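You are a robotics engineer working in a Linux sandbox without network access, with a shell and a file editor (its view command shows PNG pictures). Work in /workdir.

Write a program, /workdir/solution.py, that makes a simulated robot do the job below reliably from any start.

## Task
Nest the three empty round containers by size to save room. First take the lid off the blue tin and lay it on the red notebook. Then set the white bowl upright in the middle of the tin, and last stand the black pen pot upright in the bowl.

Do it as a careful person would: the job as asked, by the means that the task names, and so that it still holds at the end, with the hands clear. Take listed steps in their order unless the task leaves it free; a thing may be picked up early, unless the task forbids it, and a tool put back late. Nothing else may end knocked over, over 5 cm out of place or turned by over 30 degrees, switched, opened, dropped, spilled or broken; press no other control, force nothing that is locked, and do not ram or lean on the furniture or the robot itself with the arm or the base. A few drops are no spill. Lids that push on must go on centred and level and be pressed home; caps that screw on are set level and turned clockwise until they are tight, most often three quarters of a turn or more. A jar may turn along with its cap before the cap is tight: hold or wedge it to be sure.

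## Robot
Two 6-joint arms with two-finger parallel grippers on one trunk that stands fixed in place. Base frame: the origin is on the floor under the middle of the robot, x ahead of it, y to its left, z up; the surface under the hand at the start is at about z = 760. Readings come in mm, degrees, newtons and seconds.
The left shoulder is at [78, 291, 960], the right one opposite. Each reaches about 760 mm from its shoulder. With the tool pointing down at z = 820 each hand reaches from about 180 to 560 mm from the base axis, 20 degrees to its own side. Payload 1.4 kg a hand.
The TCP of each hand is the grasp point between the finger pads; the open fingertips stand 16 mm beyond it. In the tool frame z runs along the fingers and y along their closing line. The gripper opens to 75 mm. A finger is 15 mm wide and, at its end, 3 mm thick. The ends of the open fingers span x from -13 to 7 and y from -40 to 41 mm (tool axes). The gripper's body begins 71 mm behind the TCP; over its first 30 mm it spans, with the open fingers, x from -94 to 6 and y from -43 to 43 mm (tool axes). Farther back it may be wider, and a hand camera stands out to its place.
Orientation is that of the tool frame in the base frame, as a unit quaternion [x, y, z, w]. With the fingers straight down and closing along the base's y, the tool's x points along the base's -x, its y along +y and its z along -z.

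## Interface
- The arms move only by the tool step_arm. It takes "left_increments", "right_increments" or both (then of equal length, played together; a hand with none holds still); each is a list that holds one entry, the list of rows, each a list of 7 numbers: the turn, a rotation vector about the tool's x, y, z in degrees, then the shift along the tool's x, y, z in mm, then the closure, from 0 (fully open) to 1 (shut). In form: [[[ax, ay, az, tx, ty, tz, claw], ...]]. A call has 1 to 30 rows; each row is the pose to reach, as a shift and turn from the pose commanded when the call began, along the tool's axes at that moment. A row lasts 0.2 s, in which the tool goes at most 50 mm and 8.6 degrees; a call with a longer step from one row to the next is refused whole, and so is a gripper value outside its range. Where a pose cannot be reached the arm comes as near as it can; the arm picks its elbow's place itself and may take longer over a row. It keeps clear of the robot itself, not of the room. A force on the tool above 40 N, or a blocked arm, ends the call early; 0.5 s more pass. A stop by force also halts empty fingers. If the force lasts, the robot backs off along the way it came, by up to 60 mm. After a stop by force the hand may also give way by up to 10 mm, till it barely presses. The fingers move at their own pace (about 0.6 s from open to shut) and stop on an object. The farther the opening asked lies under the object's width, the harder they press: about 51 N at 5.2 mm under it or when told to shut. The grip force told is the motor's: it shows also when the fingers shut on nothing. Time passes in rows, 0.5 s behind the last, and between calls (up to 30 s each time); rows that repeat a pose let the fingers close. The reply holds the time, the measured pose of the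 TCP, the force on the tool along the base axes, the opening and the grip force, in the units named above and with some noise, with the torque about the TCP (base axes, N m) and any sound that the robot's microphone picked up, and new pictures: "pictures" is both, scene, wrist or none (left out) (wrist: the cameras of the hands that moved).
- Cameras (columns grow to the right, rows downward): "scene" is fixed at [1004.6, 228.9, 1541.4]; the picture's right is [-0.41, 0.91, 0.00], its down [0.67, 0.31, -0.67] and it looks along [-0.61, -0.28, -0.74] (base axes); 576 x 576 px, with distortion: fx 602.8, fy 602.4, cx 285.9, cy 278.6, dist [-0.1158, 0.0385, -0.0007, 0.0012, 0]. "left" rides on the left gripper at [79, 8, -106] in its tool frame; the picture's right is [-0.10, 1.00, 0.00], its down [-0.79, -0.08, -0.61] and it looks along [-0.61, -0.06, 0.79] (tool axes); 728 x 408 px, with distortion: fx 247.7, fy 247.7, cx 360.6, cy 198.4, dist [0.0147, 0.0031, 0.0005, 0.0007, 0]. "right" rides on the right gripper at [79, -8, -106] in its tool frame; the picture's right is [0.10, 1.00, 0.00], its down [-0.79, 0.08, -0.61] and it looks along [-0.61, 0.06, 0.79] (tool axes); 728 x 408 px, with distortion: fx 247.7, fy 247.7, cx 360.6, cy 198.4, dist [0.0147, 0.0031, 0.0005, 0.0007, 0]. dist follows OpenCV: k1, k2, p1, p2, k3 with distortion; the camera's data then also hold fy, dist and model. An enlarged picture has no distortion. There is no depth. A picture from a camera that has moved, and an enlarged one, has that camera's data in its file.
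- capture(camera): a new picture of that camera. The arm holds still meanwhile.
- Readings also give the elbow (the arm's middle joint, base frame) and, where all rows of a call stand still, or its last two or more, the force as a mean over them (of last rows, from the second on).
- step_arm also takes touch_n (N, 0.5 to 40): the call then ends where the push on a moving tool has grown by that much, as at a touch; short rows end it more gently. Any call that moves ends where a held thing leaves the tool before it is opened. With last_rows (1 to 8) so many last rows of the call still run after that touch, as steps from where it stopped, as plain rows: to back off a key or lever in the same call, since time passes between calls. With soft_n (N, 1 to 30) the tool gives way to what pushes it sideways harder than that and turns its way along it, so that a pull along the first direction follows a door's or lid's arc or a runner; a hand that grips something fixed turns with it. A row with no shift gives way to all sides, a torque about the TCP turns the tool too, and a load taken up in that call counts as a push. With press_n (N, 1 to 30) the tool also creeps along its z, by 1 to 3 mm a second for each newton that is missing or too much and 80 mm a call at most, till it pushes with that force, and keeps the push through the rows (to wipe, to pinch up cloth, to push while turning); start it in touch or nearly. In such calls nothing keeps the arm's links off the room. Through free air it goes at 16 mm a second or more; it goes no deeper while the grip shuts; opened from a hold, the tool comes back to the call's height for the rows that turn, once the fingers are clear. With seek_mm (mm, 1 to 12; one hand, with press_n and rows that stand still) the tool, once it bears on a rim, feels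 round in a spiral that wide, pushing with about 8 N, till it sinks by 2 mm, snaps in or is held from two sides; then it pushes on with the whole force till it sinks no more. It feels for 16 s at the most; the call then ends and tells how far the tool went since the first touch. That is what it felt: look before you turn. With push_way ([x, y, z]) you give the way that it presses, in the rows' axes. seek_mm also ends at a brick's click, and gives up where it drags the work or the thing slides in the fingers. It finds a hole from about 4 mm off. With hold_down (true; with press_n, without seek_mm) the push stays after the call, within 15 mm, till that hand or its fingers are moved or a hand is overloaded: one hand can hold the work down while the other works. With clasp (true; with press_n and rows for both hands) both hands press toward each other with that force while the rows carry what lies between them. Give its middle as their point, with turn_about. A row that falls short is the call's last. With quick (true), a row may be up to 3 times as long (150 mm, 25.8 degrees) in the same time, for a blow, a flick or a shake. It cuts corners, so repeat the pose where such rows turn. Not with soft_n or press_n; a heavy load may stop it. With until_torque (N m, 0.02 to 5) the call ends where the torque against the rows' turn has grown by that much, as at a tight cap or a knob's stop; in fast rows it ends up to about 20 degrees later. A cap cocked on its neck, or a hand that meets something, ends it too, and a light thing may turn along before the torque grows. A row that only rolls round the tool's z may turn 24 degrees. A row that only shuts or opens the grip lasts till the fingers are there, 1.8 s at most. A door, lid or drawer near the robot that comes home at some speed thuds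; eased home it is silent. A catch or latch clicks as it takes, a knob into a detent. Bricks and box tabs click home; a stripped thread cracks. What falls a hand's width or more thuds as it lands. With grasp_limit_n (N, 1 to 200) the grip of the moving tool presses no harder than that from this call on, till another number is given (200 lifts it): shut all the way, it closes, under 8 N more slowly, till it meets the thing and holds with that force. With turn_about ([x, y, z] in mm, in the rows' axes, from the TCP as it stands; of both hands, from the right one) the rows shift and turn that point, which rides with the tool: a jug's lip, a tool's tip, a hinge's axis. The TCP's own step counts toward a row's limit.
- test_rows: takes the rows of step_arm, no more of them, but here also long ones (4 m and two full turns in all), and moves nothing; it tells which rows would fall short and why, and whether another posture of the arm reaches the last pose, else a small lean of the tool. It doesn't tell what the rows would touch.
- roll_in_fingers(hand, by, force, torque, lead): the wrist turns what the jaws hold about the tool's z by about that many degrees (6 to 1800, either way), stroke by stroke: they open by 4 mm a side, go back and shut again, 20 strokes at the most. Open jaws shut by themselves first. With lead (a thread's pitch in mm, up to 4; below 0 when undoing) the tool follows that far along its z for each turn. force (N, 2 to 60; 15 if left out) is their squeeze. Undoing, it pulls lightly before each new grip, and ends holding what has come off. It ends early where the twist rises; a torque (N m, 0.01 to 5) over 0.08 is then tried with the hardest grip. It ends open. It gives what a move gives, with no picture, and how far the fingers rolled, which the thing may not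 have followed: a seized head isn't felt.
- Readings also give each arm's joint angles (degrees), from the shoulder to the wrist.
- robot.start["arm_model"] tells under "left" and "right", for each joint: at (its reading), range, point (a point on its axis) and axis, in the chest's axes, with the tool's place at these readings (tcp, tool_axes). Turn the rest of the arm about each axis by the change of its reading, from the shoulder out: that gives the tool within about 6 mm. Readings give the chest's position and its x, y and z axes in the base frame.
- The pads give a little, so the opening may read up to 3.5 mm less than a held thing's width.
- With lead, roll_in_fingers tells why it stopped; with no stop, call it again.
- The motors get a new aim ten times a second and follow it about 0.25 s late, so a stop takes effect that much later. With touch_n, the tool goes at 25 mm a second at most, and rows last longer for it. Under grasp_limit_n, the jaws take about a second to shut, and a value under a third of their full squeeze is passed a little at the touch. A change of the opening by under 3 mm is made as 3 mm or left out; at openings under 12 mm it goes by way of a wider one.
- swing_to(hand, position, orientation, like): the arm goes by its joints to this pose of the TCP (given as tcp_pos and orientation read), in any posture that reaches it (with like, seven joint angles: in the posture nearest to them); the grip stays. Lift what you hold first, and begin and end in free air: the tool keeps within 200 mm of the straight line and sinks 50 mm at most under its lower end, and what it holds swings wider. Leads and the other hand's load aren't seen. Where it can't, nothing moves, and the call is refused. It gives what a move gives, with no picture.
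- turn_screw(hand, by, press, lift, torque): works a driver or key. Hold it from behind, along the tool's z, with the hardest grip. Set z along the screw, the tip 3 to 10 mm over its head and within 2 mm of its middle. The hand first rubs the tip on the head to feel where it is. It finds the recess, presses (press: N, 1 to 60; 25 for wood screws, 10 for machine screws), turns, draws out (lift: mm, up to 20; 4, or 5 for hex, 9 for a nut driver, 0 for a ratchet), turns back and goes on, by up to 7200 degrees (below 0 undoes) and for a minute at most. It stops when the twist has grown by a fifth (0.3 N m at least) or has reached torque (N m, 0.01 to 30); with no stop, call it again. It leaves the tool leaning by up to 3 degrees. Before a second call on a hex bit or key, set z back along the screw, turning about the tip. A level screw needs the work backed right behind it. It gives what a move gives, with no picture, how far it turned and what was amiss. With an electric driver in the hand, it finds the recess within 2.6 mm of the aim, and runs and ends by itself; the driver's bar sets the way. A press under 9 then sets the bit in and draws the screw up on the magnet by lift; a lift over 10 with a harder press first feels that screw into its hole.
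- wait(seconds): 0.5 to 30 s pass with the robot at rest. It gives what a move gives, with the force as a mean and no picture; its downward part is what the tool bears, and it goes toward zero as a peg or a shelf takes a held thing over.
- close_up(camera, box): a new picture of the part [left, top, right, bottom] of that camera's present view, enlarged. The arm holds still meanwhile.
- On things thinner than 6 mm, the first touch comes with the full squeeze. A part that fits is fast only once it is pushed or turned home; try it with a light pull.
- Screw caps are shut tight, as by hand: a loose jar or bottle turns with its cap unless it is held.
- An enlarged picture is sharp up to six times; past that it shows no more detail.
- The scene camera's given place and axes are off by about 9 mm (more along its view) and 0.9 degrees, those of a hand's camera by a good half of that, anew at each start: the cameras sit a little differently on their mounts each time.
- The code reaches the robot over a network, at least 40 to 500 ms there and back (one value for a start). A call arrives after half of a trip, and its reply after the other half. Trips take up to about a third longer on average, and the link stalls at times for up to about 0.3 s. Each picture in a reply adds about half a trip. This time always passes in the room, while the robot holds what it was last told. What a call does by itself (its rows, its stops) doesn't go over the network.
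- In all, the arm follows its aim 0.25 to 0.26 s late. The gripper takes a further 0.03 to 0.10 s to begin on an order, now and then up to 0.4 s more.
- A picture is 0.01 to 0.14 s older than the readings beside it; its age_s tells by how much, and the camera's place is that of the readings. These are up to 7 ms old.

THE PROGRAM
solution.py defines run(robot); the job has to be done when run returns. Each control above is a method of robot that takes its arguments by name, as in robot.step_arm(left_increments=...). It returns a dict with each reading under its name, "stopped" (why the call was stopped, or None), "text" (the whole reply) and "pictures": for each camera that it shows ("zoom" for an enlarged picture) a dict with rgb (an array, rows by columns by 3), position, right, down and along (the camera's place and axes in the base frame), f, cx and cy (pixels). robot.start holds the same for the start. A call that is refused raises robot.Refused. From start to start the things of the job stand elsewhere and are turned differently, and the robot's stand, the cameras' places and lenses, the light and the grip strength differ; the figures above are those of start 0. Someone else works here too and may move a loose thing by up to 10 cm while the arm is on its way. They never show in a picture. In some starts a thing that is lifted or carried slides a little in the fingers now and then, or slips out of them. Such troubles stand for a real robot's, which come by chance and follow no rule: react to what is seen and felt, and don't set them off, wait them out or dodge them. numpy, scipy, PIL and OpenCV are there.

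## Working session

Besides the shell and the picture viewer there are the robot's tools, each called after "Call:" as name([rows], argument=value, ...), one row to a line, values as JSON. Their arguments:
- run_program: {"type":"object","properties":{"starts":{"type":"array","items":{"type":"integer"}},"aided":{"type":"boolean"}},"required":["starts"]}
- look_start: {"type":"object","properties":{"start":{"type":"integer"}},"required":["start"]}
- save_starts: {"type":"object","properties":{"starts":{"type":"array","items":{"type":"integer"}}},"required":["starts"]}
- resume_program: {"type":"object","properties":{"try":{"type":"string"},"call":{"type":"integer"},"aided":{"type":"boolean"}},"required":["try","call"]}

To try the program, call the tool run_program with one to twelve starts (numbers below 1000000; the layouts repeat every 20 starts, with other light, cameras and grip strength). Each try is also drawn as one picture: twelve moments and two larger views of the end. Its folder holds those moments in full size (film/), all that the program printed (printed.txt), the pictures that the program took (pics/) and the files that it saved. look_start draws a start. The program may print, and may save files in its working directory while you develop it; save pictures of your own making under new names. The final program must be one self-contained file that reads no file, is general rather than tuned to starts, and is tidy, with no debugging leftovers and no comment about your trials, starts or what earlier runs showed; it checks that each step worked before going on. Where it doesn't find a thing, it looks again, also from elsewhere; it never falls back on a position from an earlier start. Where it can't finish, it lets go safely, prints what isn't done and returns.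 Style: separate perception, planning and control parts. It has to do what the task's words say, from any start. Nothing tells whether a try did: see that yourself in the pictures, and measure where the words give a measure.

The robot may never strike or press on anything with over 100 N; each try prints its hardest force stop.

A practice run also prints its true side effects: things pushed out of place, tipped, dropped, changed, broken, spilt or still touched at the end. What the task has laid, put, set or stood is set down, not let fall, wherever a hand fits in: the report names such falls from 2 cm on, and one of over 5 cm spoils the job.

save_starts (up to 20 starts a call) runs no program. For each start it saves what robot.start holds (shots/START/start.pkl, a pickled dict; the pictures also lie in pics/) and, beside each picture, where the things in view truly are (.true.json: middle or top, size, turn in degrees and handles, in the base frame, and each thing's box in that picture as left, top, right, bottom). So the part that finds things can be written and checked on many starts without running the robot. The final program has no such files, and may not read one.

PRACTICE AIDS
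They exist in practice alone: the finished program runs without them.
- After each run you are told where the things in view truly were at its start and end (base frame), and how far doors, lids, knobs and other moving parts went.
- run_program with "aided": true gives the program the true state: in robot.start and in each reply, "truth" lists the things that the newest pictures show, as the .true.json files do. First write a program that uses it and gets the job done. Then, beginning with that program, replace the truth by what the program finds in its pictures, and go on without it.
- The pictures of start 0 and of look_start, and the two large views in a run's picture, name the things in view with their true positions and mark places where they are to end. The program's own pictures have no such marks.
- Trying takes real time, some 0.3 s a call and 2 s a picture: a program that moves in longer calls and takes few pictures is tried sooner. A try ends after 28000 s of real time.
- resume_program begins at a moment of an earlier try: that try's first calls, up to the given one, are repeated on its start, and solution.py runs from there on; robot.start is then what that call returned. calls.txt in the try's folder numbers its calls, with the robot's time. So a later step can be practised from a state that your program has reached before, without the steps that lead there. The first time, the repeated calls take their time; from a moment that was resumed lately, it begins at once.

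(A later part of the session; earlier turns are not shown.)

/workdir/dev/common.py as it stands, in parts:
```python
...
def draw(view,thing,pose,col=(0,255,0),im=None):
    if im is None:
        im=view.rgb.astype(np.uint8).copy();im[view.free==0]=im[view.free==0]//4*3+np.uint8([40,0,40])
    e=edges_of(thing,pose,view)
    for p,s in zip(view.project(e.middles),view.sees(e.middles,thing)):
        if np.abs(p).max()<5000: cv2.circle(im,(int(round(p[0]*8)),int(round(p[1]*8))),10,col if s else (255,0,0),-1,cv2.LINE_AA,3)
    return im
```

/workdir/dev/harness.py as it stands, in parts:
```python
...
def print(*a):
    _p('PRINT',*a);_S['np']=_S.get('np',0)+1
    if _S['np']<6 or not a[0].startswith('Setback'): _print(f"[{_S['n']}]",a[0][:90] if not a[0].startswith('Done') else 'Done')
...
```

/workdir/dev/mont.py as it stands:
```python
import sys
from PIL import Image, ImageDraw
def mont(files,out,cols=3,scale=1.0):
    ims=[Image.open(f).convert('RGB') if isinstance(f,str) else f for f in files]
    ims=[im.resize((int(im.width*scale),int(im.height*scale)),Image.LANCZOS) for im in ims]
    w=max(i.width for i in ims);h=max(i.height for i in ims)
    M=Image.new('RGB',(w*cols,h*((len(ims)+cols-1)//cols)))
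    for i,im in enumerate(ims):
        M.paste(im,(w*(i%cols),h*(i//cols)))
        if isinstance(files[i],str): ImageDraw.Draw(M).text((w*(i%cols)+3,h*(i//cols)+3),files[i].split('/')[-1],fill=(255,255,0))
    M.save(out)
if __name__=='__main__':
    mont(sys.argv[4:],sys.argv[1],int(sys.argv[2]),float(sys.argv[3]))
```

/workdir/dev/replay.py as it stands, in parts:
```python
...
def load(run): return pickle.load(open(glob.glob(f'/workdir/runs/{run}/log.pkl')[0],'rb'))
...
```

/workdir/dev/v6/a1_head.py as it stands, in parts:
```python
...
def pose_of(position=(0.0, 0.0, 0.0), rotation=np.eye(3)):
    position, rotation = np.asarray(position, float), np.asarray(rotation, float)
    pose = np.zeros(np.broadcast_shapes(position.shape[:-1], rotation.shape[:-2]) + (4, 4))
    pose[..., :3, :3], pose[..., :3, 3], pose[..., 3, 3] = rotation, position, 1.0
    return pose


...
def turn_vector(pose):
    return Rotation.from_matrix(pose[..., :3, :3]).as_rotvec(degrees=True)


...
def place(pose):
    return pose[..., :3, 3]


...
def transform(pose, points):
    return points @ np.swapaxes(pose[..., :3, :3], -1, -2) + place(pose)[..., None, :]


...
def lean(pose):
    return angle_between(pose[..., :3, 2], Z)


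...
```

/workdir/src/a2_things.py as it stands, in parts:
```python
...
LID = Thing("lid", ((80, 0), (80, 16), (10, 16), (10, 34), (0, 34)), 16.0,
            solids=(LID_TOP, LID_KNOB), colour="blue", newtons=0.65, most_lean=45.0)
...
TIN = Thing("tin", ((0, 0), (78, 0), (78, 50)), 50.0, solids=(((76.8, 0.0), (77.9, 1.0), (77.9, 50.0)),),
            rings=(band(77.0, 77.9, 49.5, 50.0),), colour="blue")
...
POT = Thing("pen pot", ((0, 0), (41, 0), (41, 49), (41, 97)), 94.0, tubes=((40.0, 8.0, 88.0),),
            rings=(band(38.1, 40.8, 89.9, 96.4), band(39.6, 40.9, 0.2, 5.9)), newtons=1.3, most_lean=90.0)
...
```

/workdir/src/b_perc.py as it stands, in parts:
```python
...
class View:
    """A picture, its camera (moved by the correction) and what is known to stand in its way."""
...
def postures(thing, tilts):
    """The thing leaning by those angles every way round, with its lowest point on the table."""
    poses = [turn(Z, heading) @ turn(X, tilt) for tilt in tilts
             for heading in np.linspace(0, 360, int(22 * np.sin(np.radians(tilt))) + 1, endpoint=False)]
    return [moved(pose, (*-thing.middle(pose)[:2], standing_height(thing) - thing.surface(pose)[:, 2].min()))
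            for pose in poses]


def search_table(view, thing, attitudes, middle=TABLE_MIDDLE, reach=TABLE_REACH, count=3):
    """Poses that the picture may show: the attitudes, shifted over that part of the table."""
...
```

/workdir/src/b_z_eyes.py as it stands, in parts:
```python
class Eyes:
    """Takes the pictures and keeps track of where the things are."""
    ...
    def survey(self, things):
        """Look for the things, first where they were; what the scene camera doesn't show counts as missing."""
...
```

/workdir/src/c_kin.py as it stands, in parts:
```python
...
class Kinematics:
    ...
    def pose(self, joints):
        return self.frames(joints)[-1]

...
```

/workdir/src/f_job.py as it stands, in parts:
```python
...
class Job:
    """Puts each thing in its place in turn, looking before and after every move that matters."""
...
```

Call:
run_program(starts=[110,111,112,113,114,115,116,117,118,119], aided=false)

```text
start 110: the program ran to its end; ended at 206 s after 120 calls; force stops 0; side effects: none; picture: runs/019_start110/film.png
truly, at the start (base frame, mm): notions tin middle [405.0, -108.0, 785.0], turned -135.0 degrees; notebook middle [262.0, -398.0, 767.0], turned 33.0 degrees; button bowl middle [549.0, 185.0, 794.0], turned 10.0 degrees; pen pot middle [640.0, -122.0, 809.0], turned 170.0 degrees; button bowl top [549.0, 185.0, 768.0], turned 10.0 degrees; lid middle [405.0, -108.0, 813.0], turned -135.0 degrees
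truly, at the end (base frame, mm): notions tin middle [405.0, -108.0, 785.0], turned -135.0 degrees; notebook middle [262.0, -398.0, 767.0], turned 33.0 degrees; button bowl middle [404.0, -111.0, 801.0], turned -17.0 degrees; pen pot middle [404.0, -111.0, 830.0], turned 180.0 degrees; button bowl top [404.0, -111.0, 775.0], turned -17.0 degrees; lid middle [299.0, -394.0, 790.0], turned 150.0 degrees; clear ruler middle [251.0, -667.0, 762.0], turned 121.0 degrees; pattern paper middle [323.0, -717.0, 760.0], its own corners [[155.0, -439.0, 762.0], [128.0, -973.0, 761.0], [487.0, -994.0, 768.0], [511.0, -460.0, 764.0]], 100% lying open
Done: the lid lies on the notebook, the bowl stands in the tin and the pen pot in the bowl.

start 111: the program ran to its end; ended at 320 s after 178 calls; force stops 0; side effects: none; picture: runs/019_start111/film.png
truly, at the start (base frame, mm): notions tin middle [440.0, -73.0, 785.0], turned -135.0 degrees; notebook middle [351.0, -252.0, 766.0], turned -131.0 degrees; button bowl middle [571.0, 210.0, 794.0], turned -127.0 degrees; pen pot middle [697.0, -190.0, 809.0], turned 28.0 degrees; button bowl top [571.0, 210.0, 768.0], turned -127.0 degrees; clear ruler middle [286.0, -632.0, 762.0], turned 121.0 degrees; lid middle [440.0, -73.0, 813.0], turned -135.0 degrees; pattern paper middle [358.0, -681.0, 760.0], its own corners [[191.0, -404.0, 762.0], [164.0, -938.0, 761.0], [522.0, -958.0, 768.0], [546.0, -424.0, 764.0]], 100% lying open
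truly, at the end (base frame, mm): notions tin middle [440.0, -73.0, 785.0], turned -135.0 degrees; notebook middle [351.0, -252.0, 766.0], turned -131.0 degrees; button bowl middle [439.0, -76.0, 801.0], turned -156.0 degrees; pen pot middle [439.0, -76.0, 830.0], turned 43.0 degrees; button bowl top [439.0, -76.0, 775.0], turned -156.0 degrees; lid middle [350.0, -256.0, 790.0], turned -151.0 degrees; clear ruler middle [286.0, -632.0, 762.0], turned 121.0 degrees; pattern paper middle [358.0, -681.0, 760.0], its own corners [[191.0, -404.0, 762.0], [164.0, -938.0, 761.0], [522.0, -958.0, 768.0], [546.0, -424.0, 764.0]], 100% lying open
Setback: the left arm stopped: stopped in row 8 (left hand): the held thing left the tool; the commanded pose is now the measured one.
Setback: the bowl is no longer in the hand.
Setback: the bowl is not where it was.
Done: the lid lies on the notebook, the bowl stands in the tin and the pen pot in the bowl.

start 112: the program ran to its end; ended at 254 s after 155 calls; force stops 0; side effects: none; picture: runs/019_start112/film.png
truly, at the start (base frame, mm): notions tin middle [440.0, -73.0, 785.0], turned -135.0 degrees; notebook middle [295.0, -292.0, 766.0], turned 86.0 degrees; button bowl middle [609.0, 15.0, 794.0], turned 53.0 degrees; pen pot middle [726.0, -187.0, 809.0], turned 76.0 degrees; button bowl top [609.0, 15.0, 768.0], turned 53.0 degrees; lid middle [440.0, -73.0, 813.0], turned -135.0 degrees
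truly, at the end (base frame, mm): notions tin middle [440.0, -73.0, 785.0], turned -135.0 degrees; notebook middle [295.0, -292.0, 766.0], turned 86.0 degrees; button bowl middle [441.0, -71.0, 801.0], turned 45.0 degrees; pen pot middle [441.0, -71.0, 830.0], turned 87.0 degrees; button bowl top [441.0, -71.0, 775.0], turned 45.0 degrees; lid middle [299.0, -285.0, 790.0], turned -128.0 degrees; clear ruler middle [286.0, -632.0, 762.0], turned 121.0 degrees; pattern paper middle [358.0, -681.0, 760.0], its own corners [[191.0, -404.0, 762.0], [164.0, -938.0, 761.0], [522.0, -958.0, 768.0], [546.0, -424.0, 764.0]], 100% lying open
Setback: the notebook is not where it was.
Setback: the bowl is not where it was.
Done: the lid lies on the notebook, the bowl stands in the tin and the pen pot in the bowl.

start 113: the program ran to its end; ended at 225 s after 141 calls; force stops 0; side effects: none; picture: runs/019_start113/film.png
truly, at the start (base frame, mm): notions tin middle [476.0, -108.0, 785.0], turned -135.0 degrees; notebook middle [362.0, -324.0, 767.0], turned 16.0 degrees; button bowl middle [680.0, 22.0, 794.0], turned -107.0 degrees; pen pot middle [624.0, -188.0, 809.0], turned -96.0 degrees; button bowl top [680.0, 22.0, 768.0], turned -107.0 degrees; lid middle [476.0, -108.0, 813.0], turned -135.0 degrees
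truly, at the end (base frame, mm): notions tin middle [475.0, -108.0, 785.0], turned -135.0 degrees; notebook middle [362.0, -324.0, 766.0], turned 16.0 degrees; button bowl middle [476.0, -109.0, 801.0], turned -127.0 degrees; pen pot middle [476.0, -109.0, 830.0], turned -82.0 degrees; button bowl top [476.0, -109.0, 775.0], turned -127.0 degrees; lid middle [365.0, -323.0, 790.0], turned 179.0 degrees; clear ruler middle [322.0, -667.0, 762.0], turned 121.0 degrees; pattern paper middle [393.0, -717.0, 760.0], its own corners [[226.0, -439.0, 762.0], [199.0, -973.0, 761.0], [557.0, -994.0, 768.0], [582.0, -460.0, 764.0]], 100% lying open
Setback: the bowl is not where it was.
Done: the lid lies on the notebook, the bowl stands in the tin and the pen pot in the bowl.

start 114: the program ran to its end; ended at 213 s after 137 calls; force stops 0; side effects: none; picture: runs/019_start114/film.png
truly, at the start (base frame, mm): notions tin middle [440.0, -73.0, 785.0], turned -135.0 degrees; notebook middle [363.0, -311.0, 767.0], turned -135.0 degrees; button bowl middle [518.0, 214.0, 794.0], turned 97.0 degrees; pen pot middle [614.0, -226.0, 809.0], turned -166.0 degrees; button bowl top [518.0, 214.0, 768.0], turned 97.0 degrees; clear ruler middle [286.0, -632.0, 762.0], turned 121.0 degrees; lid middle [440.0, -73.0, 813.0], turned -135.0 degrees; pattern paper middle [358.0, -681.0, 760.0], its own corners [[191.0, -404.0, 762.0], [164.0, -938.0, 761.0], [522.0, -959.0, 768.0], [546.0, -425.0, 764.0]], 100% lying open
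truly, at the end (base frame, mm): notions tin middle [440.0, -72.0, 785.0], turned -135.0 degrees; notebook middle [363.0, -311.0, 766.0], turned -135.0 degrees; button bowl middle [439.0, -74.0, 801.0], turned 75.0 degrees; pen pot middle [439.0, -74.0, 830.0], turned -147.0 degrees; button bowl top [439.0, -74.0, 775.0], turned 75.0 degrees; lid middle [360.0, -314.0, 790.0], turned -165.0 degrees; clear ruler middle [286.0, -632.0, 762.0], turned 121.0 degrees; pattern paper middle [358.0, -681.0, 760.0], its own corners [[191.0, -404.0, 762.0], [164.0, -938.0, 761.0], [522.0, -959.0, 768.0], [546.0, -425.0, 764.0]], 100% lying open
Setback: the bowl is not where it was.
Done: the lid lies on the notebook, the bowl stands in the tin and the pen pot in the bowl.

start 115: the program ran to its end; ended at 1801 s after 772 calls; force stops 0; side effects: none; picture: runs/019_start115/film.png
truly, at the start (base frame, mm): notions tin middle [440.0, -73.0, 785.0], turned -135.0 degrees; notebook middle [313.0, -356.0, 767.0], turned -69.0 degrees; button bowl middle [516.0, 198.0, 794.0], turned 21.0 degrees; pen pot middle [649.0, -220.0, 809.0], turned 57.0 degrees; button bowl top [516.0, 198.0, 768.0], turned 21.0 degrees; lid middle [440.0, -73.0, 813.0], turned -135.0 degrees
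truly, at the end (base frame, mm): notions tin middle [440.0, -73.0, 785.0], turned -135.0 degrees; notebook middle [315.0, -355.0, 767.0], turned -70.0 degrees; button bowl middle [516.0, 198.0, 794.0], turned 21.0 degrees; pen pot middle [649.0, -220.0, 809.0], turned 57.0 degrees; button bowl top [516.0, 198.0, 768.0], turned 21.0 degrees; clear ruler middle [286.0, -632.0, 762.0], turned 121.0 degrees; pattern paper middle [358.0, -681.0, 760.0], its own corners [[191.0, -404.0, 762.0], [164.0, -938.0, 761.0], [522.0, -958.0, 768.0], [546.0, -424.0, 764.0]], 100% lying open; lid middle [517.0, -224.0, 777.0], turned 21.0 degrees
Setback: the lid did not come to its place.
Setback: the lid did not come to its place.
Setback: the lid did not come to its place.
Setback: the lid did not come to its place.
Setback: the right arm stopped: stopped in row 5 (right hand): the held thing left the tool; the commanded pose is now the measured one.
Setback: the lid is no longer in the hand.
Setback: the lid did not come to its place.
Setback: the lid did not come to its place.
Setback: the lid did not come to its place.
Setback: the lid did not come to its place.
Setback: the lid did not come to its place.
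Setback: the lid did not come to its place.
Setback: the right arm stopped: stopped in row 1 (right hand): the held thing left the tool; the commanded pose is now the measured one.
Setback: the lid is no longer in the hand.
Setback: the lid did not come to its place.
Setback: the lid did not come to its place.
Setback: the right arm stopped: it fell short.
Setback: the lid did not come to its place.
Setback: the right arm stopped: stopped in row 5 (right hand): the held thing left the tool; the commanded pose is now the measured one.
Setback: the lid is no longer in the hand.
Not done: the lid is not in its place at the notebook.
Not done: the bowl is not in its place at the tin.
Not done: the pen pot is not in its place at the bowl.

start 116: the program ran to its end; ended at 221 s after 127 calls; force stops 0; side effects: none; picture: runs/019_start116/film.png
truly, at the start (base frame, mm): notions tin middle [440.0, -143.0, 785.0], turned -135.0 degrees; notebook middle [278.0, -322.0, 766.0], turned -49.0 degrees; button bowl middle [691.0, 6.0, 794.0], turned -16.0 degrees; pen pot middle [573.0, -291.0, 809.0], turned -125.0 degrees; button bowl top [691.0, 6.0, 768.0], turned -16.0 degrees; lid middle [440.0, -143.0, 813.0], turned -135.0 degrees
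truly, at the end (base frame, mm): notions tin middle [440.0, -143.0, 785.0], turned -135.0 degrees; notebook middle [278.0, -322.0, 766.0], turned -49.0 degrees; button bowl middle [442.0, -144.0, 801.0], turned -23.0 degrees; pen pot middle [442.0, -144.0, 830.0], turned -105.0 degrees; button bowl top [442.0, -144.0, 775.0], turned -23.0 degrees; lid middle [285.0, -323.0, 790.0], turned 165.0 degrees; clear ruler middle [286.0, -702.0, 762.0], turned 121.0 degrees; pattern paper middle [358.0, -752.0, 760.0], its own corners [[191.0, -474.0, 762.0], [164.0, -1008.0, 761.0], [522.0, -1029.0, 768.0], [546.0, -495.0, 764.0]], 100% lying open
Done: the lid lies on the notebook, the bowl stands in the tin and the pen pot in the bowl.

start 117: the program ran to its end; ended at 277 s after 145 calls; force stops 0; side effects: none; picture: runs/019_start117/film.png
truly, at the start (base frame, mm): notions tin middle [440.0, -73.0, 785.0], turned -135.0 degrees; notebook middle [365.0, -298.0, 767.0], turned 40.0 degrees; button bowl middle [704.0, 57.0, 794.0], turned 10.0 degrees; pen pot middle [626.0, -208.0, 809.0], turned -137.0 degrees; button bowl top [704.0, 57.0, 768.0], turned 10.0 degrees; lid middle [440.0, -73.0, 813.0], turned -135.0 degrees
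truly, at the end (base frame, mm): notions tin middle [440.0, -72.0, 785.0], turned -135.0 degrees; notebook middle [365.0, -298.0, 766.0], turned 40.0 degrees; button bowl middle [442.0, -77.0, 801.0], turned 14.0 degrees; pen pot middle [442.0, -77.0, 830.0], turned -117.0 degrees; button bowl top [442.0, -77.0, 775.0], turned 14.0 degrees; lid middle [367.0, -294.0, 790.0], turned -172.0 degrees; clear ruler middle [286.0, -632.0, 762.0], turned 121.0 degrees; pattern paper middle [358.0, -681.0, 760.0], its own corners [[191.0, -404.0, 762.0], [164.0, -938.0, 761.0], [522.0, -958.0, 768.0], [546.0, -424.0, 764.0]], 100% lying open
Setback: the bowl is not where it was.
Done: the lid lies on the notebook, the bowl stands in the tin and the pen pot in the bowl.

start 118: the program ran to its end; ended at 424 s after 213 calls; force stops 0; side effects: none; picture: runs/019_start118/film.png
truly, at the start (base frame, mm): notions tin middle [476.0, -108.0, 785.0], turned -135.0 degrees; notebook middle [297.0, -355.0, 766.0], turned 92.0 degrees; button bowl middle [670.0, 43.0, 794.0], turned -144.0 degrees; pen pot middle [769.0, -188.0, 809.0], turned -1.0 degrees; button bowl top [670.0, 43.0, 768.0], turned -144.0 degrees; lid middle [476.0, -108.0, 813.0], turned -135.0 degrees
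truly, at the end (base frame, mm): notions tin middle [476.0, -108.0, 785.0], turned -135.0 degrees; notebook middle [297.0, -355.0, 766.0], turned 92.0 degrees; button bowl middle [478.0, -109.0, 801.0], turned -158.0 degrees; pen pot middle [478.0, -109.0, 830.0], turned 4.0 degrees; button bowl top [478.0, -109.0, 775.0], turned -158.0 degrees; lid middle [304.0, -350.0, 790.0], turned 164.0 degrees; clear ruler middle [322.0, -667.0, 762.0], turned 121.0 degrees; pattern paper middle [393.0, -717.0, 760.0], its own corners [[226.0, -439.0, 762.0], [199.0, -973.0, 761.0], [557.0, -994.0, 768.0], [582.0, -460.0, 764.0]], 100% lying open
Setback: the bowl is not where it was.
Setback: the left hand does not get to the bowl.
Setback: the bowl is not where it was.
Setback: the left hand does not get to the bowl.
Done: the lid lies on the notebook, the bowl stands in the tin and the pen pot in the bowl.

start 119: the program ran to its end; ended at 305 s after 173 calls; force stops 0; side effects: none; picture: runs/019_start119/film.png
truly, at the start (base frame, mm): notions tin middle [413.0, 260.0, 785.0], turned -90.0 degrees; notebook middle [378.0, -85.0, 766.0], turned -36.0 degrees; button bowl middle [393.0, 489.0, 794.0], turned 50.0 degrees; pen pot middle [615.0, 468.0, 809.0], turned 67.0 degrees; button bowl top [393.0, 489.0, 768.0], turned 50.0 degrees; lid middle [413.0, 260.0, 813.0], turned -90.0 degrees; clear ruler middle [699.0, -244.0, 762.0], turned 166.0 degrees; marker cap middle [507.0, -611.0, 769.0], turned -55.0 degrees; pattern paper middle [785.0, -229.0, 760.0], its own corners [[470.0, -151.0, 762.0], [829.0, -547.0, 761.0], [1097.0, -309.0, 768.0], [736.0, 86.0, 764.0]], 100% lying open
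truly, at the end (base frame, mm): notions tin middle [412.0, 259.0, 785.0], turned -90.0 degrees; notebook middle [378.0, -85.0, 766.0], turned -36.0 degrees; button bowl middle [410.0, 260.0, 801.0], turned 16.0 degrees; pen pot middle [410.0, 260.0, 830.0], turned 11.0 degrees; button bowl top [410.0, 260.0, 775.0], turned 16.0 degrees; marker cap middle [507.0, -611.0, 769.0], turned -55.0 degrees; pattern weight middle [485.0, -755.0, 777.0], turned -90.0 degrees; lid middle [379.0, -84.0, 790.0], turned -135.0 degrees
Setback: the bowl is not where it was.
Setback: the left arm stopped: stopped in row 21 (left hand): the held thing left the tool; the commanded pose is now the measured one.
Setback: the pen pot is no longer in the hand.
Done: the lid lies on the notebook, the bowl stands in the tin and the pen pot in the bowl.
```

View /workdir/runs/019_start115/film.png

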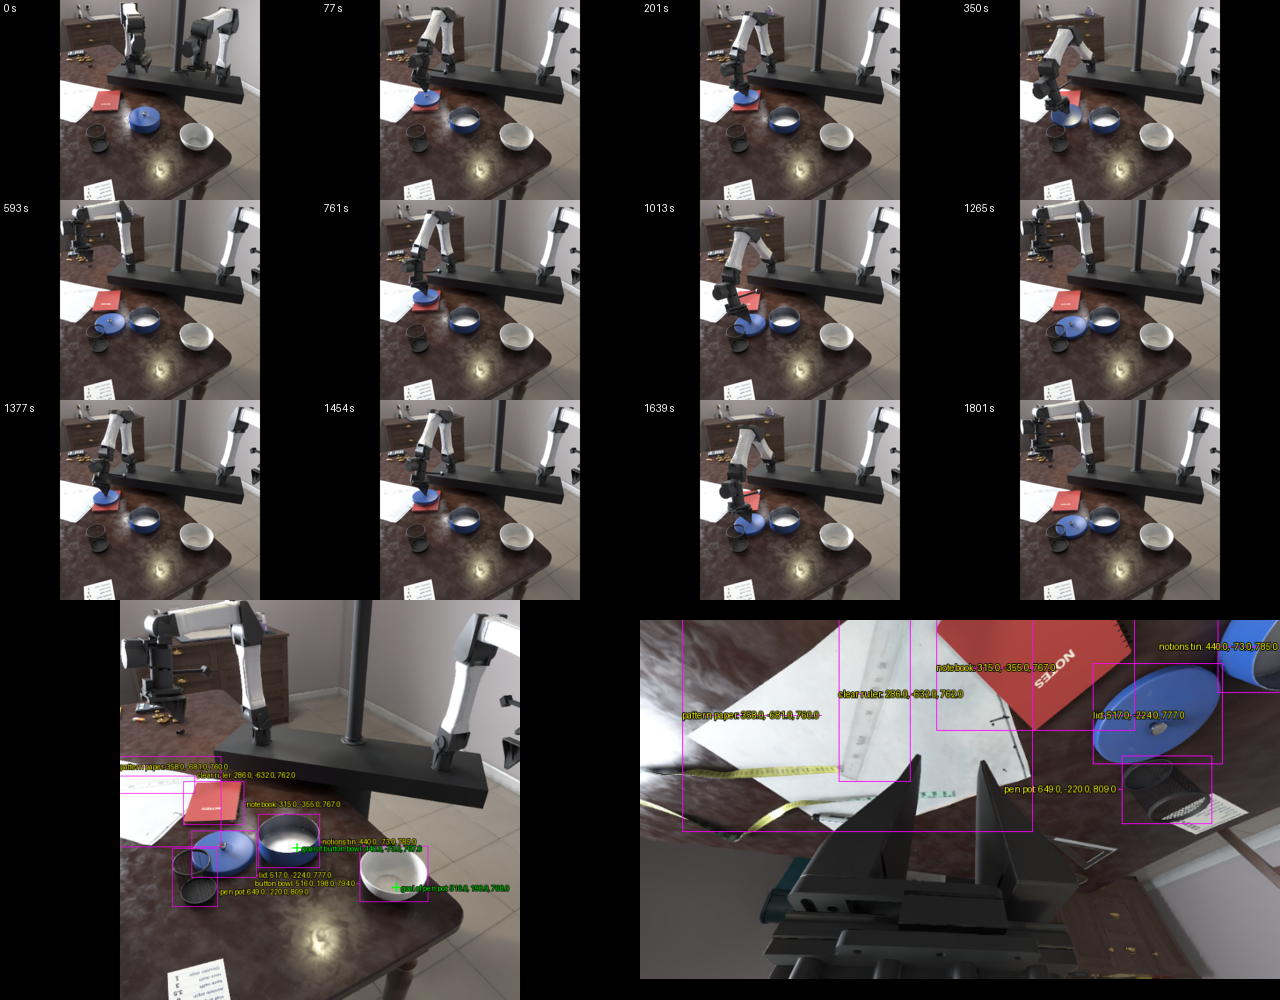

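```bash
cd /workdir; ls runs/019_start115/pics/*.png | head -70 | xargs -n1 basename | tr '\n' ' '; echo; head -70 runs/019_start115/calls.txt | tr '\n' ';'; echo; cat dev/harness.py; cat dev/show.py; cat dev/replay.py; cat dev/common.py
```

```text
000_left.png 000_right.png 000_scene.png 005_scene.png 006_zoom.png 007_zoom.png 008_zoom.png 009_zoom.png 010_zoom.png 011_zoom.png 013_zoom.png 014_zoom.png 015_zoom.png 016_scene.png 019_right.png 021_right.png 024_right.png 027_right.png 029_zoom.png 034_right.png 035_zoom.png 036_scene.png 039_right.png 041_zoom.png 042_scene.png 044_right.png 045_zoom.png 046_scene.png 048_right.png 049_zoom.png 056_zoom.png 057_zoom.png 059_zoom.png 060_zoom.png 061_scene.png 062_zoom.png 063_zoom.png 064_zoom.png 066_zoom.png 067_zoom.png 068_zoom.png 069_zoom.png 070_zoom.png 071_zoom.png 073_zoom.png 075_zoom.png 076_zoom.png 077_zoom.png 078_zoom.png 079_zoom.png 080_zoom.png 081_zoom.png 082_zoom.png 084_zoom.png 085_zoom.png 087_right.png 090_right.png 092_right.png 097_right.png 098_zoom.png 101_right.png 102_zoom.png 103_scene.png 105_right.png 106_zoom.png 107_scene.png 116_right.png 117_zoom.png 118_scene.png 121_right.png 
1 5.4 s step_arm;2 10.5 s step_arm;3 10.9 s capture;4 11.8 s close_up;5 12.6 s close_up;6 13.4 s close_up;7 14.5 s close_up;8 15.2 s close_up;9 16.0 s close_up;10 17.6 s close_up;11 18.5 s close_up;12 19.5 s close_up;13 20.7 s capture;14 26.6 s step_arm;15 27.1 s capture;16 30.7 s step_arm;17 31.0 s capture;18 34.4 s step_arm;19 34.7 s capture;20 37.0 s step_arm;21 39.4 s step_arm;22 39.7 s capture;23 40.4 s close_up;24 46.7 s step_arm;25 52.6 s step_arm;26 52.9 s capture;27 53.6 s close_up;28 54.3 s capture;29 57.1 s step_arm;30 59.2 s step_arm;31 59.6 s capture;32 60.3 s close_up;33 61.0 s capture;34 63.7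 s step_arm;35 64.0 s capture;36 64.7 s close_up;37 65.4 s capture;38 68.8 s step_arm;39 69.2 s capture;40 69.8 s close_up;41 71.8 s step_arm;42 73.7 s step_arm;43 77.2 s step_arm;44 81.5 s step_arm;45 81.8 s close_up;46 82.5 s close_up;47 83.5 s close_up;48 84.2 s close_up;49 85.2 s capture;50 86.0 s close_up;51 90.1 s close_up;52 90.8 s close_up;53 91.7 s close_up;54 92.5 s close_up;55 93.2 s close_up;56 93.9 s close_up;57 94.7 s close_up;58 111.0 s close_up;59 125.3 s close_up;60 126.2 s close_up;61 127.1 s close_up;62 128.2 s close_up;63 129.1 s close_up;64 130.1 s close_up;65 131.1 s close_up;66 131.8 s close_up;67 132.7 s close_up;68 133.7 s close_up;69 134.7 s close_up;70 138.4 s step_arm;


# ---- development harness (not part of the final program) ----
import pickle, time, traceback, zlib
np.set_printoptions(precision=1, suppress=True, linewidth=200)
_LOG=[];_OUT=open('trace.txt','w');_S={'n':0,'truth':{},'t0':time.time(),'clock':0}
_NAMES={'lid':'lid','tin':'notions tin','bowl':'button bowl','pen pot':'pen pot','notebook':'notebook'}
def _p(*a): _OUT.write(f"[{_S['n']} {_S['clock']:.0f}s] "+' '.join(str(x) for x in a)+'\n');_OUT.flush()
_print=print
def print(*a):
    _p('PRINT',*a);_S['np']=_S.get('np',0)+1
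    if _S['np']<6 or not a[0].startswith('Setback'): _print(f"[{_S['n']}]",a[0][:90] if not a[0].startswith('Done') else 'Done')
def _tr(name):
    o=_S['truth'].get(_NAMES.get(name))
    if not o: return ''
    return f"T {np.array(o['centre'])} foot {o['foot_top_z'][0]} tilt {o.get('tilt')}"
class _Robot:
    def __init__(s,r): s.r=r;s.start=r.start;s.Refused=r.Refused;s._t(r.start)
    def _t(s,rep):
        for o in rep.get('truth') or []:
            if 'foot_top_z' in o: _S['truth'][o['name']]=o
        if 'clock' in rep: _S['clock']=rep['clock']
    def __getattr__(s,k):
        f=getattr(s.r,k)
        def g(**kw):
            _S['n']+=1
            try: rep=f(**kw)
            except s.r.Refused as e: _p('REFUSED',k,e);raise
            s._t(rep)
            if rep.get('stopped'): _p('STOPPED',k,rep['stopped'],'|',rep['text'][-300:].replace('\n',' '))
            if 'out of reach' in rep.get('text',''): _p('REACH',[l for l in rep['text'].split('\n') if 'out of reach' in l])
            if 'sound' in rep.get('text','').lower(): _p('SOUND',[l for l in rep['text'].split('\n') if 'sound' in l.lower()])
            if k in('capture','close_up'): _S['pic']=(_S['n'],kw['camera'],k)
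            if k=='step_arm':
                h='left' if 'left_increments' in kw else 'right'
                _LOG.append(('step',_S['n'],kw,{a:b for a,b in rep.items() if a not in('pictures','text')}))
            return rep
        return g
_View=View.__init__
def _vi(self,picture,correction=np.eye(4)):
    _View(self,picture,correction);self.tag=_S.get('pic');self.args=(picture,correction)
View.__init__=_vi
_locate=locate;_seen={}
def locate(view,thing,expected,spread,*a,**k):
    t=time.time();g=_locate(view,thing,expected,spread,*a,**k)
    if thing.name=='fingers':
        _p('  fingers',f'{g.support:.2f}',place(inverse(expected)@g.pose));return g
    if 1:
        pic={a:b for a,b in view.args[0].items() if a!='rgb'};key=id(view.args[0]['rgb']),view.tag
        if key not in _seen: _seen[key]=cv2.imencode('.png',np.ascontiguousarray(view.args[0]['rgb']))[1]
        _LOG.append(('locate',_S['n'],dict(png=_seen[key],pic=pic,corr=view.args[1],free=zlib.compress(view.free.tobytes()),things={t.name:p for t,p in view.things.items()},
            name='seated' if thing is SEATED_LID else thing.name,expected=expected,spread=spread,res=(g.pose,g.seen,g.support,g.score,bool(g)),truth=dict(_S['truth']),tag=view.tag)))
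    _p('  locate',view.tag and view.tag[1],'seated' if thing is SEATED_LID else thing.name,'OK' if g else 'FAIL',place(g.pose),f'lean {lean(g.pose):.1f} d',thing.middle(g.pose)-thing.middle(expected),
       f'dt {angle_between(g.pose[:3,2],expected[:3,2]):.1f} seen {g.seen:.2f} sup {g.support:.2f} sc {g.score:.2f} {time.time()-t:.1f}s',_tr(thing.name))
    return g
def _wrap(cls,name,after=None):
    f=getattr(cls,name)
    def g(self,*a,**k):
        if after is None: _p(name,*[x.name for x in a if isinstance(x,Thing)])
        r=f(self,*a,**k)
        if after: _p(' ',name,after(self,r,*a))
        return r
    setattr(cls,name,g)
for _n in ('pick_up','set_down','put_aside','look_around','give_up'): _wrap(Job,_n)
_wrap(Arm,'set_fingers',lambda s,r,*a:f'{a} width {s.width}')
_wrap(Arm,'learn',lambda s,r,*a:f'{s.hand} err {s.kinematics.error}')
_wrap(Arm,'settle',lambda s,r,*a:f'{place(s.pose)} miss {place(s.pose)-place(a[0])} {turn_vector(inverse(a[0])@s.pose)} slack {s.kinematics.slack(a[0]):.0f} trim {s.trim}')
_wrap(Arm,'unload',lambda s,r,*a:f'{place(s.pose)}')
_wrap(Planner,'grasps',lambda s,r,*a:[(g.hand,round(float(g.cost),1),round(float(180-lean(g.tool)))) for g in r[:3]])
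_wrap(Eyes,'search',lambda s,r,*a:f'{a[0].name} missing {[t.name for t in s.missing]}')
_wrap(Eyes,'search_by_hand',lambda s,r,*a:f'{a[0].name} missing {[t.name for t in s.missing]}')
_wrap(Eyes,'survey',lambda s,r,*a:str([t.name for t in s.missing])+' '.join(f'{t.name} {place(p)} {lean(p):.1f};' for t,p in s.poses.items()))
_run=run
def run(robot):
    try: _run(_Robot(robot))
    except BaseException: _p(traceback.format_exc());_print(traceback.format_exc()[-600:])
    finally:
        pickle.dump(_LOG,open('log.pkl','wb'));_print('calls',_S['n'],'clock',_S['clock'],'real',int(time.time()-_S['t0']))
# show.py out cols run:call[:thing] ...
from replay import *
ims=[];logs={}
for a in sys.argv[3:]:
    run,n,*th=a.split(':')
    if run not in logs: logs[run]=locates(load(run))
    ds=[d for m,d in logs[run] if m==int(n)]
    v=view_of(ds[0]);im=None
    for d in ds:
        if not th or th[0]==d['name']: im=draw(v,THINGS[d['name']],d['res'][0],(0,255,0) if d['res'][4] else (255,255,0),im)
    s=min(408/im.shape[0],728/im.shape[1]);im=cv2.resize(im,None,fx=s,fy=s,interpolation=cv2.INTER_AREA)
    cv2.putText(im,a,(4,14),0,0.5,(255,255,255),1);ims.append(im)
c=int(sys.argv[2]);W=max(i.shape[1] for i in ims)
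ims=[np.pad(i,((0,408-i.shape[0]),(0,W-i.shape[1]),(0,0))) for i in ims];ims+=[ims[0]*0]*(-len(ims)%c)
cv2.imwrite(sys.argv[1],np.vstack([np.hstack(ims[i:i+c]) for i in range(0,len(ims),c)])[...,::-1])
from common import *
import zlib
THINGS={'lid':LID,'seated':SEATED_LID,'tin':TIN,'bowl':BOWL,'pen pot':POT,'notebook':NOTEBOOK}
def load(run): return pickle.load(open(glob.glob(f'/workdir/runs/{run}/log.pkl')[0],'rb'))
def view_of(d):
    pic=dict(d['pic']);pic['rgb']=cv2.imdecode(d['png'],1)
    v=View(pic,d['corr']);v.free=np.frombuffer(zlib.decompress(d['free']),np.uint8).reshape(v.free.shape).copy()
    v.things={THINGS[k]:p for k,p in d['things'].items()};return v
def locates(log): return [(e[1],e[2]) for e in log if e[0]=='locate']
def steps(log): return [e[1:] for e in log if e[0]=='step']
import pickle,json,time,sys,glob
sys.path.insert(0,'/workdir/dev')
from mont import *
exec(''.join(open(f).read() for f in sorted(glob.glob('/workdir/src/[a-%s]*.py'%globals().get('UPTO','f')))))
np.set_printoptions(precision=1, suppress=True, linewidth=200)
NAMES={LID:'lid',SEATED_LID:'lid',TIN:'notions tin',BOWL:'button bowl',POT:'pen pot',NOTEBOOK:'notebook'}
def truth(r): return {o['name']:o for o in r['truth'] if 'foot_top_z' in o}
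def tpose(r,k):
    o=truth(r)[NAMES[k]];return pose_of(o['centre'][:2]+[o['foot_top_z'][0]])
def start(s):
    st=pickle.load(open(f'/workdir/shots/{s}/start.pkl','rb'));st['truth']=json.load(open(f'/workdir/shots/{s}/pics/000_scene.true.json'))['things'];return st
def toolpose(r,hand): return pose_of(r[hand+'_tcp_pos'],Rotation.from_quat(r[hand+'_orientation']).as_matrix())
def draw(view,thing,pose,col=(0,255,0),im=None):
    if im is None:
        im=view.rgb.astype(np.uint8).copy();im[view.free==0]=im[view.free==0]//4*3+np.uint8([40,0,40])
    e=edges_of(thing,pose,view)
    for p,s in zip(view.project(e.middles),view.sees(e.middles,thing)):
        if np.abs(p).max()<5000: cv2.circle(im,(int(round(p[0]*8)),int(round(p[1]*8))),10,col if s else (255,0,0),-1,cv2.LINE_AA,3)
    return im
```

```bash
cd /workdir/runs/019_start115/pics; python3 - <<'EOF'
import cv2,numpy as np
names='029_zoom 035_zoom 041_zoom 045_zoom 049_zoom 061_scene 056_zoom 057_zoom 062_zoom 063_zoom 067_zoom 068_zoom'.split()
ims=[]
for n in names:
    im=cv2.imread(n+'.png');im=cv2.resize(im,(400,400));cv2.putText(im,n,(4,16),0,0.6,(0,255,255),2);ims.append(im)
cv2.imwrite('/tmp/a.png',np.vstack([np.hstack(ims[i:i+4]) for i in range(0,12,4)]))
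names='027_right 034_right 044_right 048_right'.split()
ims=[]
for n in names:
    im=cv2.imread(n+'.png');cv2.putText(im,n,(4,16),0,0.6,(0,255,255),2);ims.append(im)
cv2.imwrite('/tmp/b.png',np.vstack([np.hstack(ims[i:i+2]) for i in range(0,4,2)]))
EOF
```

```text
(no output)
```

View /tmp/a.png

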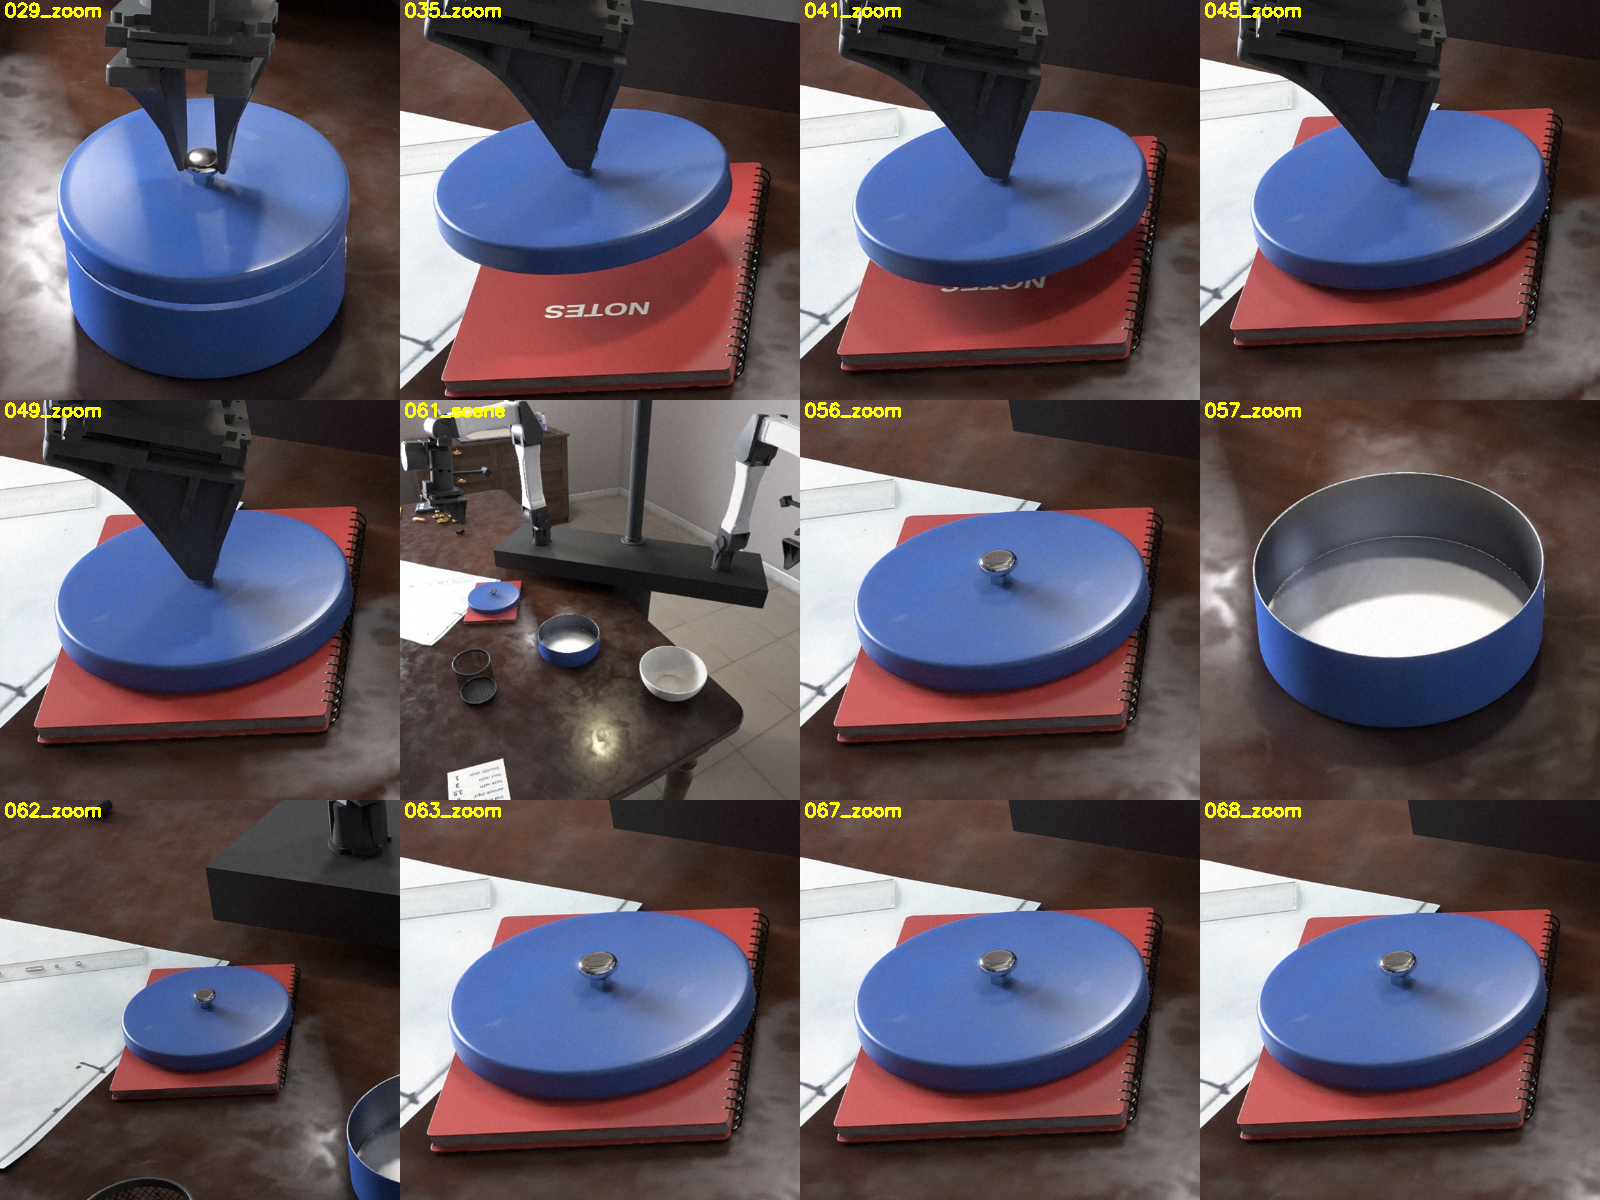

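```bash
cd /workdir/dev; cat ../runs/019_start115/pics/006_zoom.json | head -40; cat ../runs/019_start115/pics/000_scene.json | tr -d '\n ' ; echo; cat > t115.py <<'EOF'
from common import *
R='/workdir/runs/019_start115/pics/'
def pic(n):
    p=json.load(open(R+n+'.json'));p['rgb']=cv2.imread(R+n+'.png')[...,::-1].copy();return p
print(pic('006_zoom').keys())
EOF
python3 t115.py
```

```text
{"position": [1150.8, 182.9, 1418.3], "right": [-0.2637, 0.9646, 0.0], "down": [0.5177, 0.1415, -0.8438], "along": [-0.8139, -0.2225, -0.5366], "f": 2506.3, "cx": 494.8, "cy": 2.8, "age_s": 0.04}{"position":[1150.8,182.9,1418.3],"right":[-0.2637,0.9646,0.0],"down":[0.5177,0.1415,-0.8438],"along":[-0.8139,-0.2225,-0.5366],"f":533.0,"cx":285.9,"cy":278.6,"fy":532.6,"dist":[-0.1158,0.0385,-0.0007,0.0012,0],"model":"radial","age_s":0.048}
dict_keys(['position', 'right', 'down', 'along', 'f', 'cx', 'cy', 'age_s', 'rgb'])
```

```bash
cd /workdir/dev; cat > t115.py <<'EOF'
from common import *
R='/workdir/runs/019_start115/pics/'
def pic(n):
    p=json.load(open(R+n+'.json'));p['rgb']=cv2.imread(R+n+'.png')[...,::-1].copy();return p
class Fake:
    def __init__(s,names):
        s.names=iter(names);s.start={'pictures':{'scene':pic('000_scene')}}
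    def capture(s,camera):
        n=next(s.names);assert 'scene' in n,n;return {'pictures':{'scene':pic(n)}}
    def close_up(s,camera,box):
        n=next(s.names);assert 'zoom' in n,n;return {'pictures':{'zoom':pic(n)}}
_loc=locate
def locate(view,thing,e,sp,*a,**k):
    g=_loc(view,thing,e,sp,*a,**k);print('  ',thing.name,bool(g),place(g.pose),f'lean {lean(g.pose):.1f}',g.pose[:2,2]*57.3,f'{g.seen:.2f} {g.support:.2f} {g.score:.2f}');return g
_lev=levelling
def levelling(view,st):
    c=_lev(view,st);print('level',{k.name:place(p) for k,p in st.items()},turn_vector(c),transform(c,view.origin[None])-view.origin);return c
e=Eyes(Fake('005_scene 006_zoom 007_zoom 008_zoom 009_zoom 010_zoom 011_zoom 013_zoom 014_zoom 015_zoom 016_scene'.split()),{})
e.survey(Job.THINGS)
print({k.name:place(p) for k,p in e.poses.items()})
for n in '056_zoom 063_zoom 067_zoom'.split():
    v=View(pic(n),e.correction);locate(v,LID,pose_of((313,-356,773)),Eyes.LOOSE)
v=View(pic('057_zoom'),e.correction);locate(v,TIN,pose_of((440,-73,760)),Eyes.LOOSE)
EOF
python3 t115.py
```

```text
{'tin': array([456.8, -98.8, 760. ]), 'lid': array([456.8, -98.8, 796. ]), 'bowl': array([541.7, 176.7, 760. ]), 'pen pot': array([ 658.2, -257.3,  759.9]), 'notebook': array([ 316., -400.,  773.])}
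   lid False [ 321.4 -369.4  783. ] lean 10.2 [ 5.1 -8.8] 1.00 0.31 0.30
   lid False [ 323.9 -375.5  781.5] lean 7.3 [ 3.6 -6.3] 1.00 0.34 0.30
   lid False [ 325.3 -384.1  772.8] lean 5.1 [-2.5 -4.5] 1.00 0.40 0.34
   tin True [465.7 -97.9 766.8] lean 1.9 [-0.1  1.9] 1.00 0.83 1.76
```

```bash
cd /workdir/dev; sed -i 's/^e=Eyes/import common;common.locate=locate;common.levelling=levelling\ne=Eyes/; s/pose_of((313,-356,773))/pose_of((320,-400,773))/; s/pose_of((440,-73,760))/pose_of((457,-99,760))/' t115.py; python3 t115.py
```

```text
   lid True [454.4 -86.3 816.1] lean 1.4 [0.6 1.3] 1.00 0.93 1.93
   lid True [454.5 -86.3 816.2] lean 1.4 [0.6 1.3] 1.00 0.93 1.92
   lid True [454.3 -86.3 816.1] lean 1.4 [0.6 1.2] 0.81 0.91 1.96
   bowl True [528.5 184.  773.6] lean 1.3 [0.9 0.9] 1.00 1.00 2.27
   bowl False [251.2 136.1 751.6] lean 8.8 [-8.6  2.1] 1.00 0.27 0.51
   bowl False [ 159.4 -467.4  770.4] lean 1.9 [0.6 1.8] 1.00 0.19 0.22
   pen pot True [ 640.1 -254.7  755.4] lean 1.6 [-1.3 -0.9] 1.00 0.58 0.60
   pen pot False [ 347.8 -393.5  748.4] lean 5.4 [-5.  2.] 1.00 0.15 0.21
   pen pot False [ 169.7 -406.5  786.3] lean 2.6 [1.1 2.4] 1.00 0.14 0.19
level {'lid': array([454.4, -86.3, 816.1]), 'bowl': array([528.5, 184. , 773.6]), 'pen pot': array([ 640.1, -254.7,  755.4])} [-0.8 -1.2  0. ] [[0.1 0.  0.1]]
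{'tin': array([456.8, -98.8, 760. ]), 'lid': array([456.8, -98.8, 796. ]), 'bowl': array([541.7, 176.7, 760. ]), 'pen pot': array([ 658.2, -257.3,  759.9]), 'notebook': array([ 316., -400.,  773.])}
   lid True [ 341.1 -383.3  789.6] lean 2.2 [-0.4  2.2] 1.00 0.91 1.78
   lid True [ 341.2 -383.3  789.7] lean 2.2 [-0.4  2.2] 1.00 0.90 1.77
   lid True [ 341.1 -383.3  789.6] lean 2.2 [-0.4  2.2] 1.00 0.91 1.79
   tin True [465.9 -97.8 767. ] lean 1.9 [-0.1  1.9] 1.00 0.84 1.76
```

```bash
cd /workdir/dev; cat > t115b.py <<'EOF'
from common import *
R='/workdir/runs/019_start115/pics/'
def pic(n):
    p=json.load(open(R+n+'.json'));p['rgb']=cv2.imread(R+n+'.png')[...,::-1].copy();return p
v=View(pic('013_zoom'))
ims=[]
for e,sp in ((pose_of((646,-249,760)),Eyes.UNSURE),(pose_of((662,-234,775)),Eyes.UNSURE),(pose_of((662,-234,775)),Eyes.LOOSE),(pose_of((654,-241,768)),Eyes.UNSURE)):
    g=locate(v,POT,e,sp);print(place(g.pose),g.pose[:2,2]*57.3,f'{g.seen:.2f} {g.support:.2f} {g.score:.2f}')
    ims.append(draw(v,POT,g.pose))
cv2.imwrite('/tmp/a.png',np.hstack(ims[:2])[...,::-1])
v0=View(pic('005_scene'))
for g in search_table(v0,POT,postures(POT,[0.0])): print(place(g))
EOF
python3 t115b.py
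```

```text
[ 660.8 -237.1  778.8] [0.7 1.4] 1.00 0.70 0.79
[ 661.  -237.1  779. ] [0.6 1.4] 1.00 0.71 0.79
[ 660.9 -237.1  778.9] [0.7 1.4] 1.00 0.70 0.79
[ 661.  -237.1  779. ] [0.6 1.4] 1.00 0.71 0.79
[ 644. -252.  760.]
[ 348. -376.  760.]
[ 184. -400.  760.]
```

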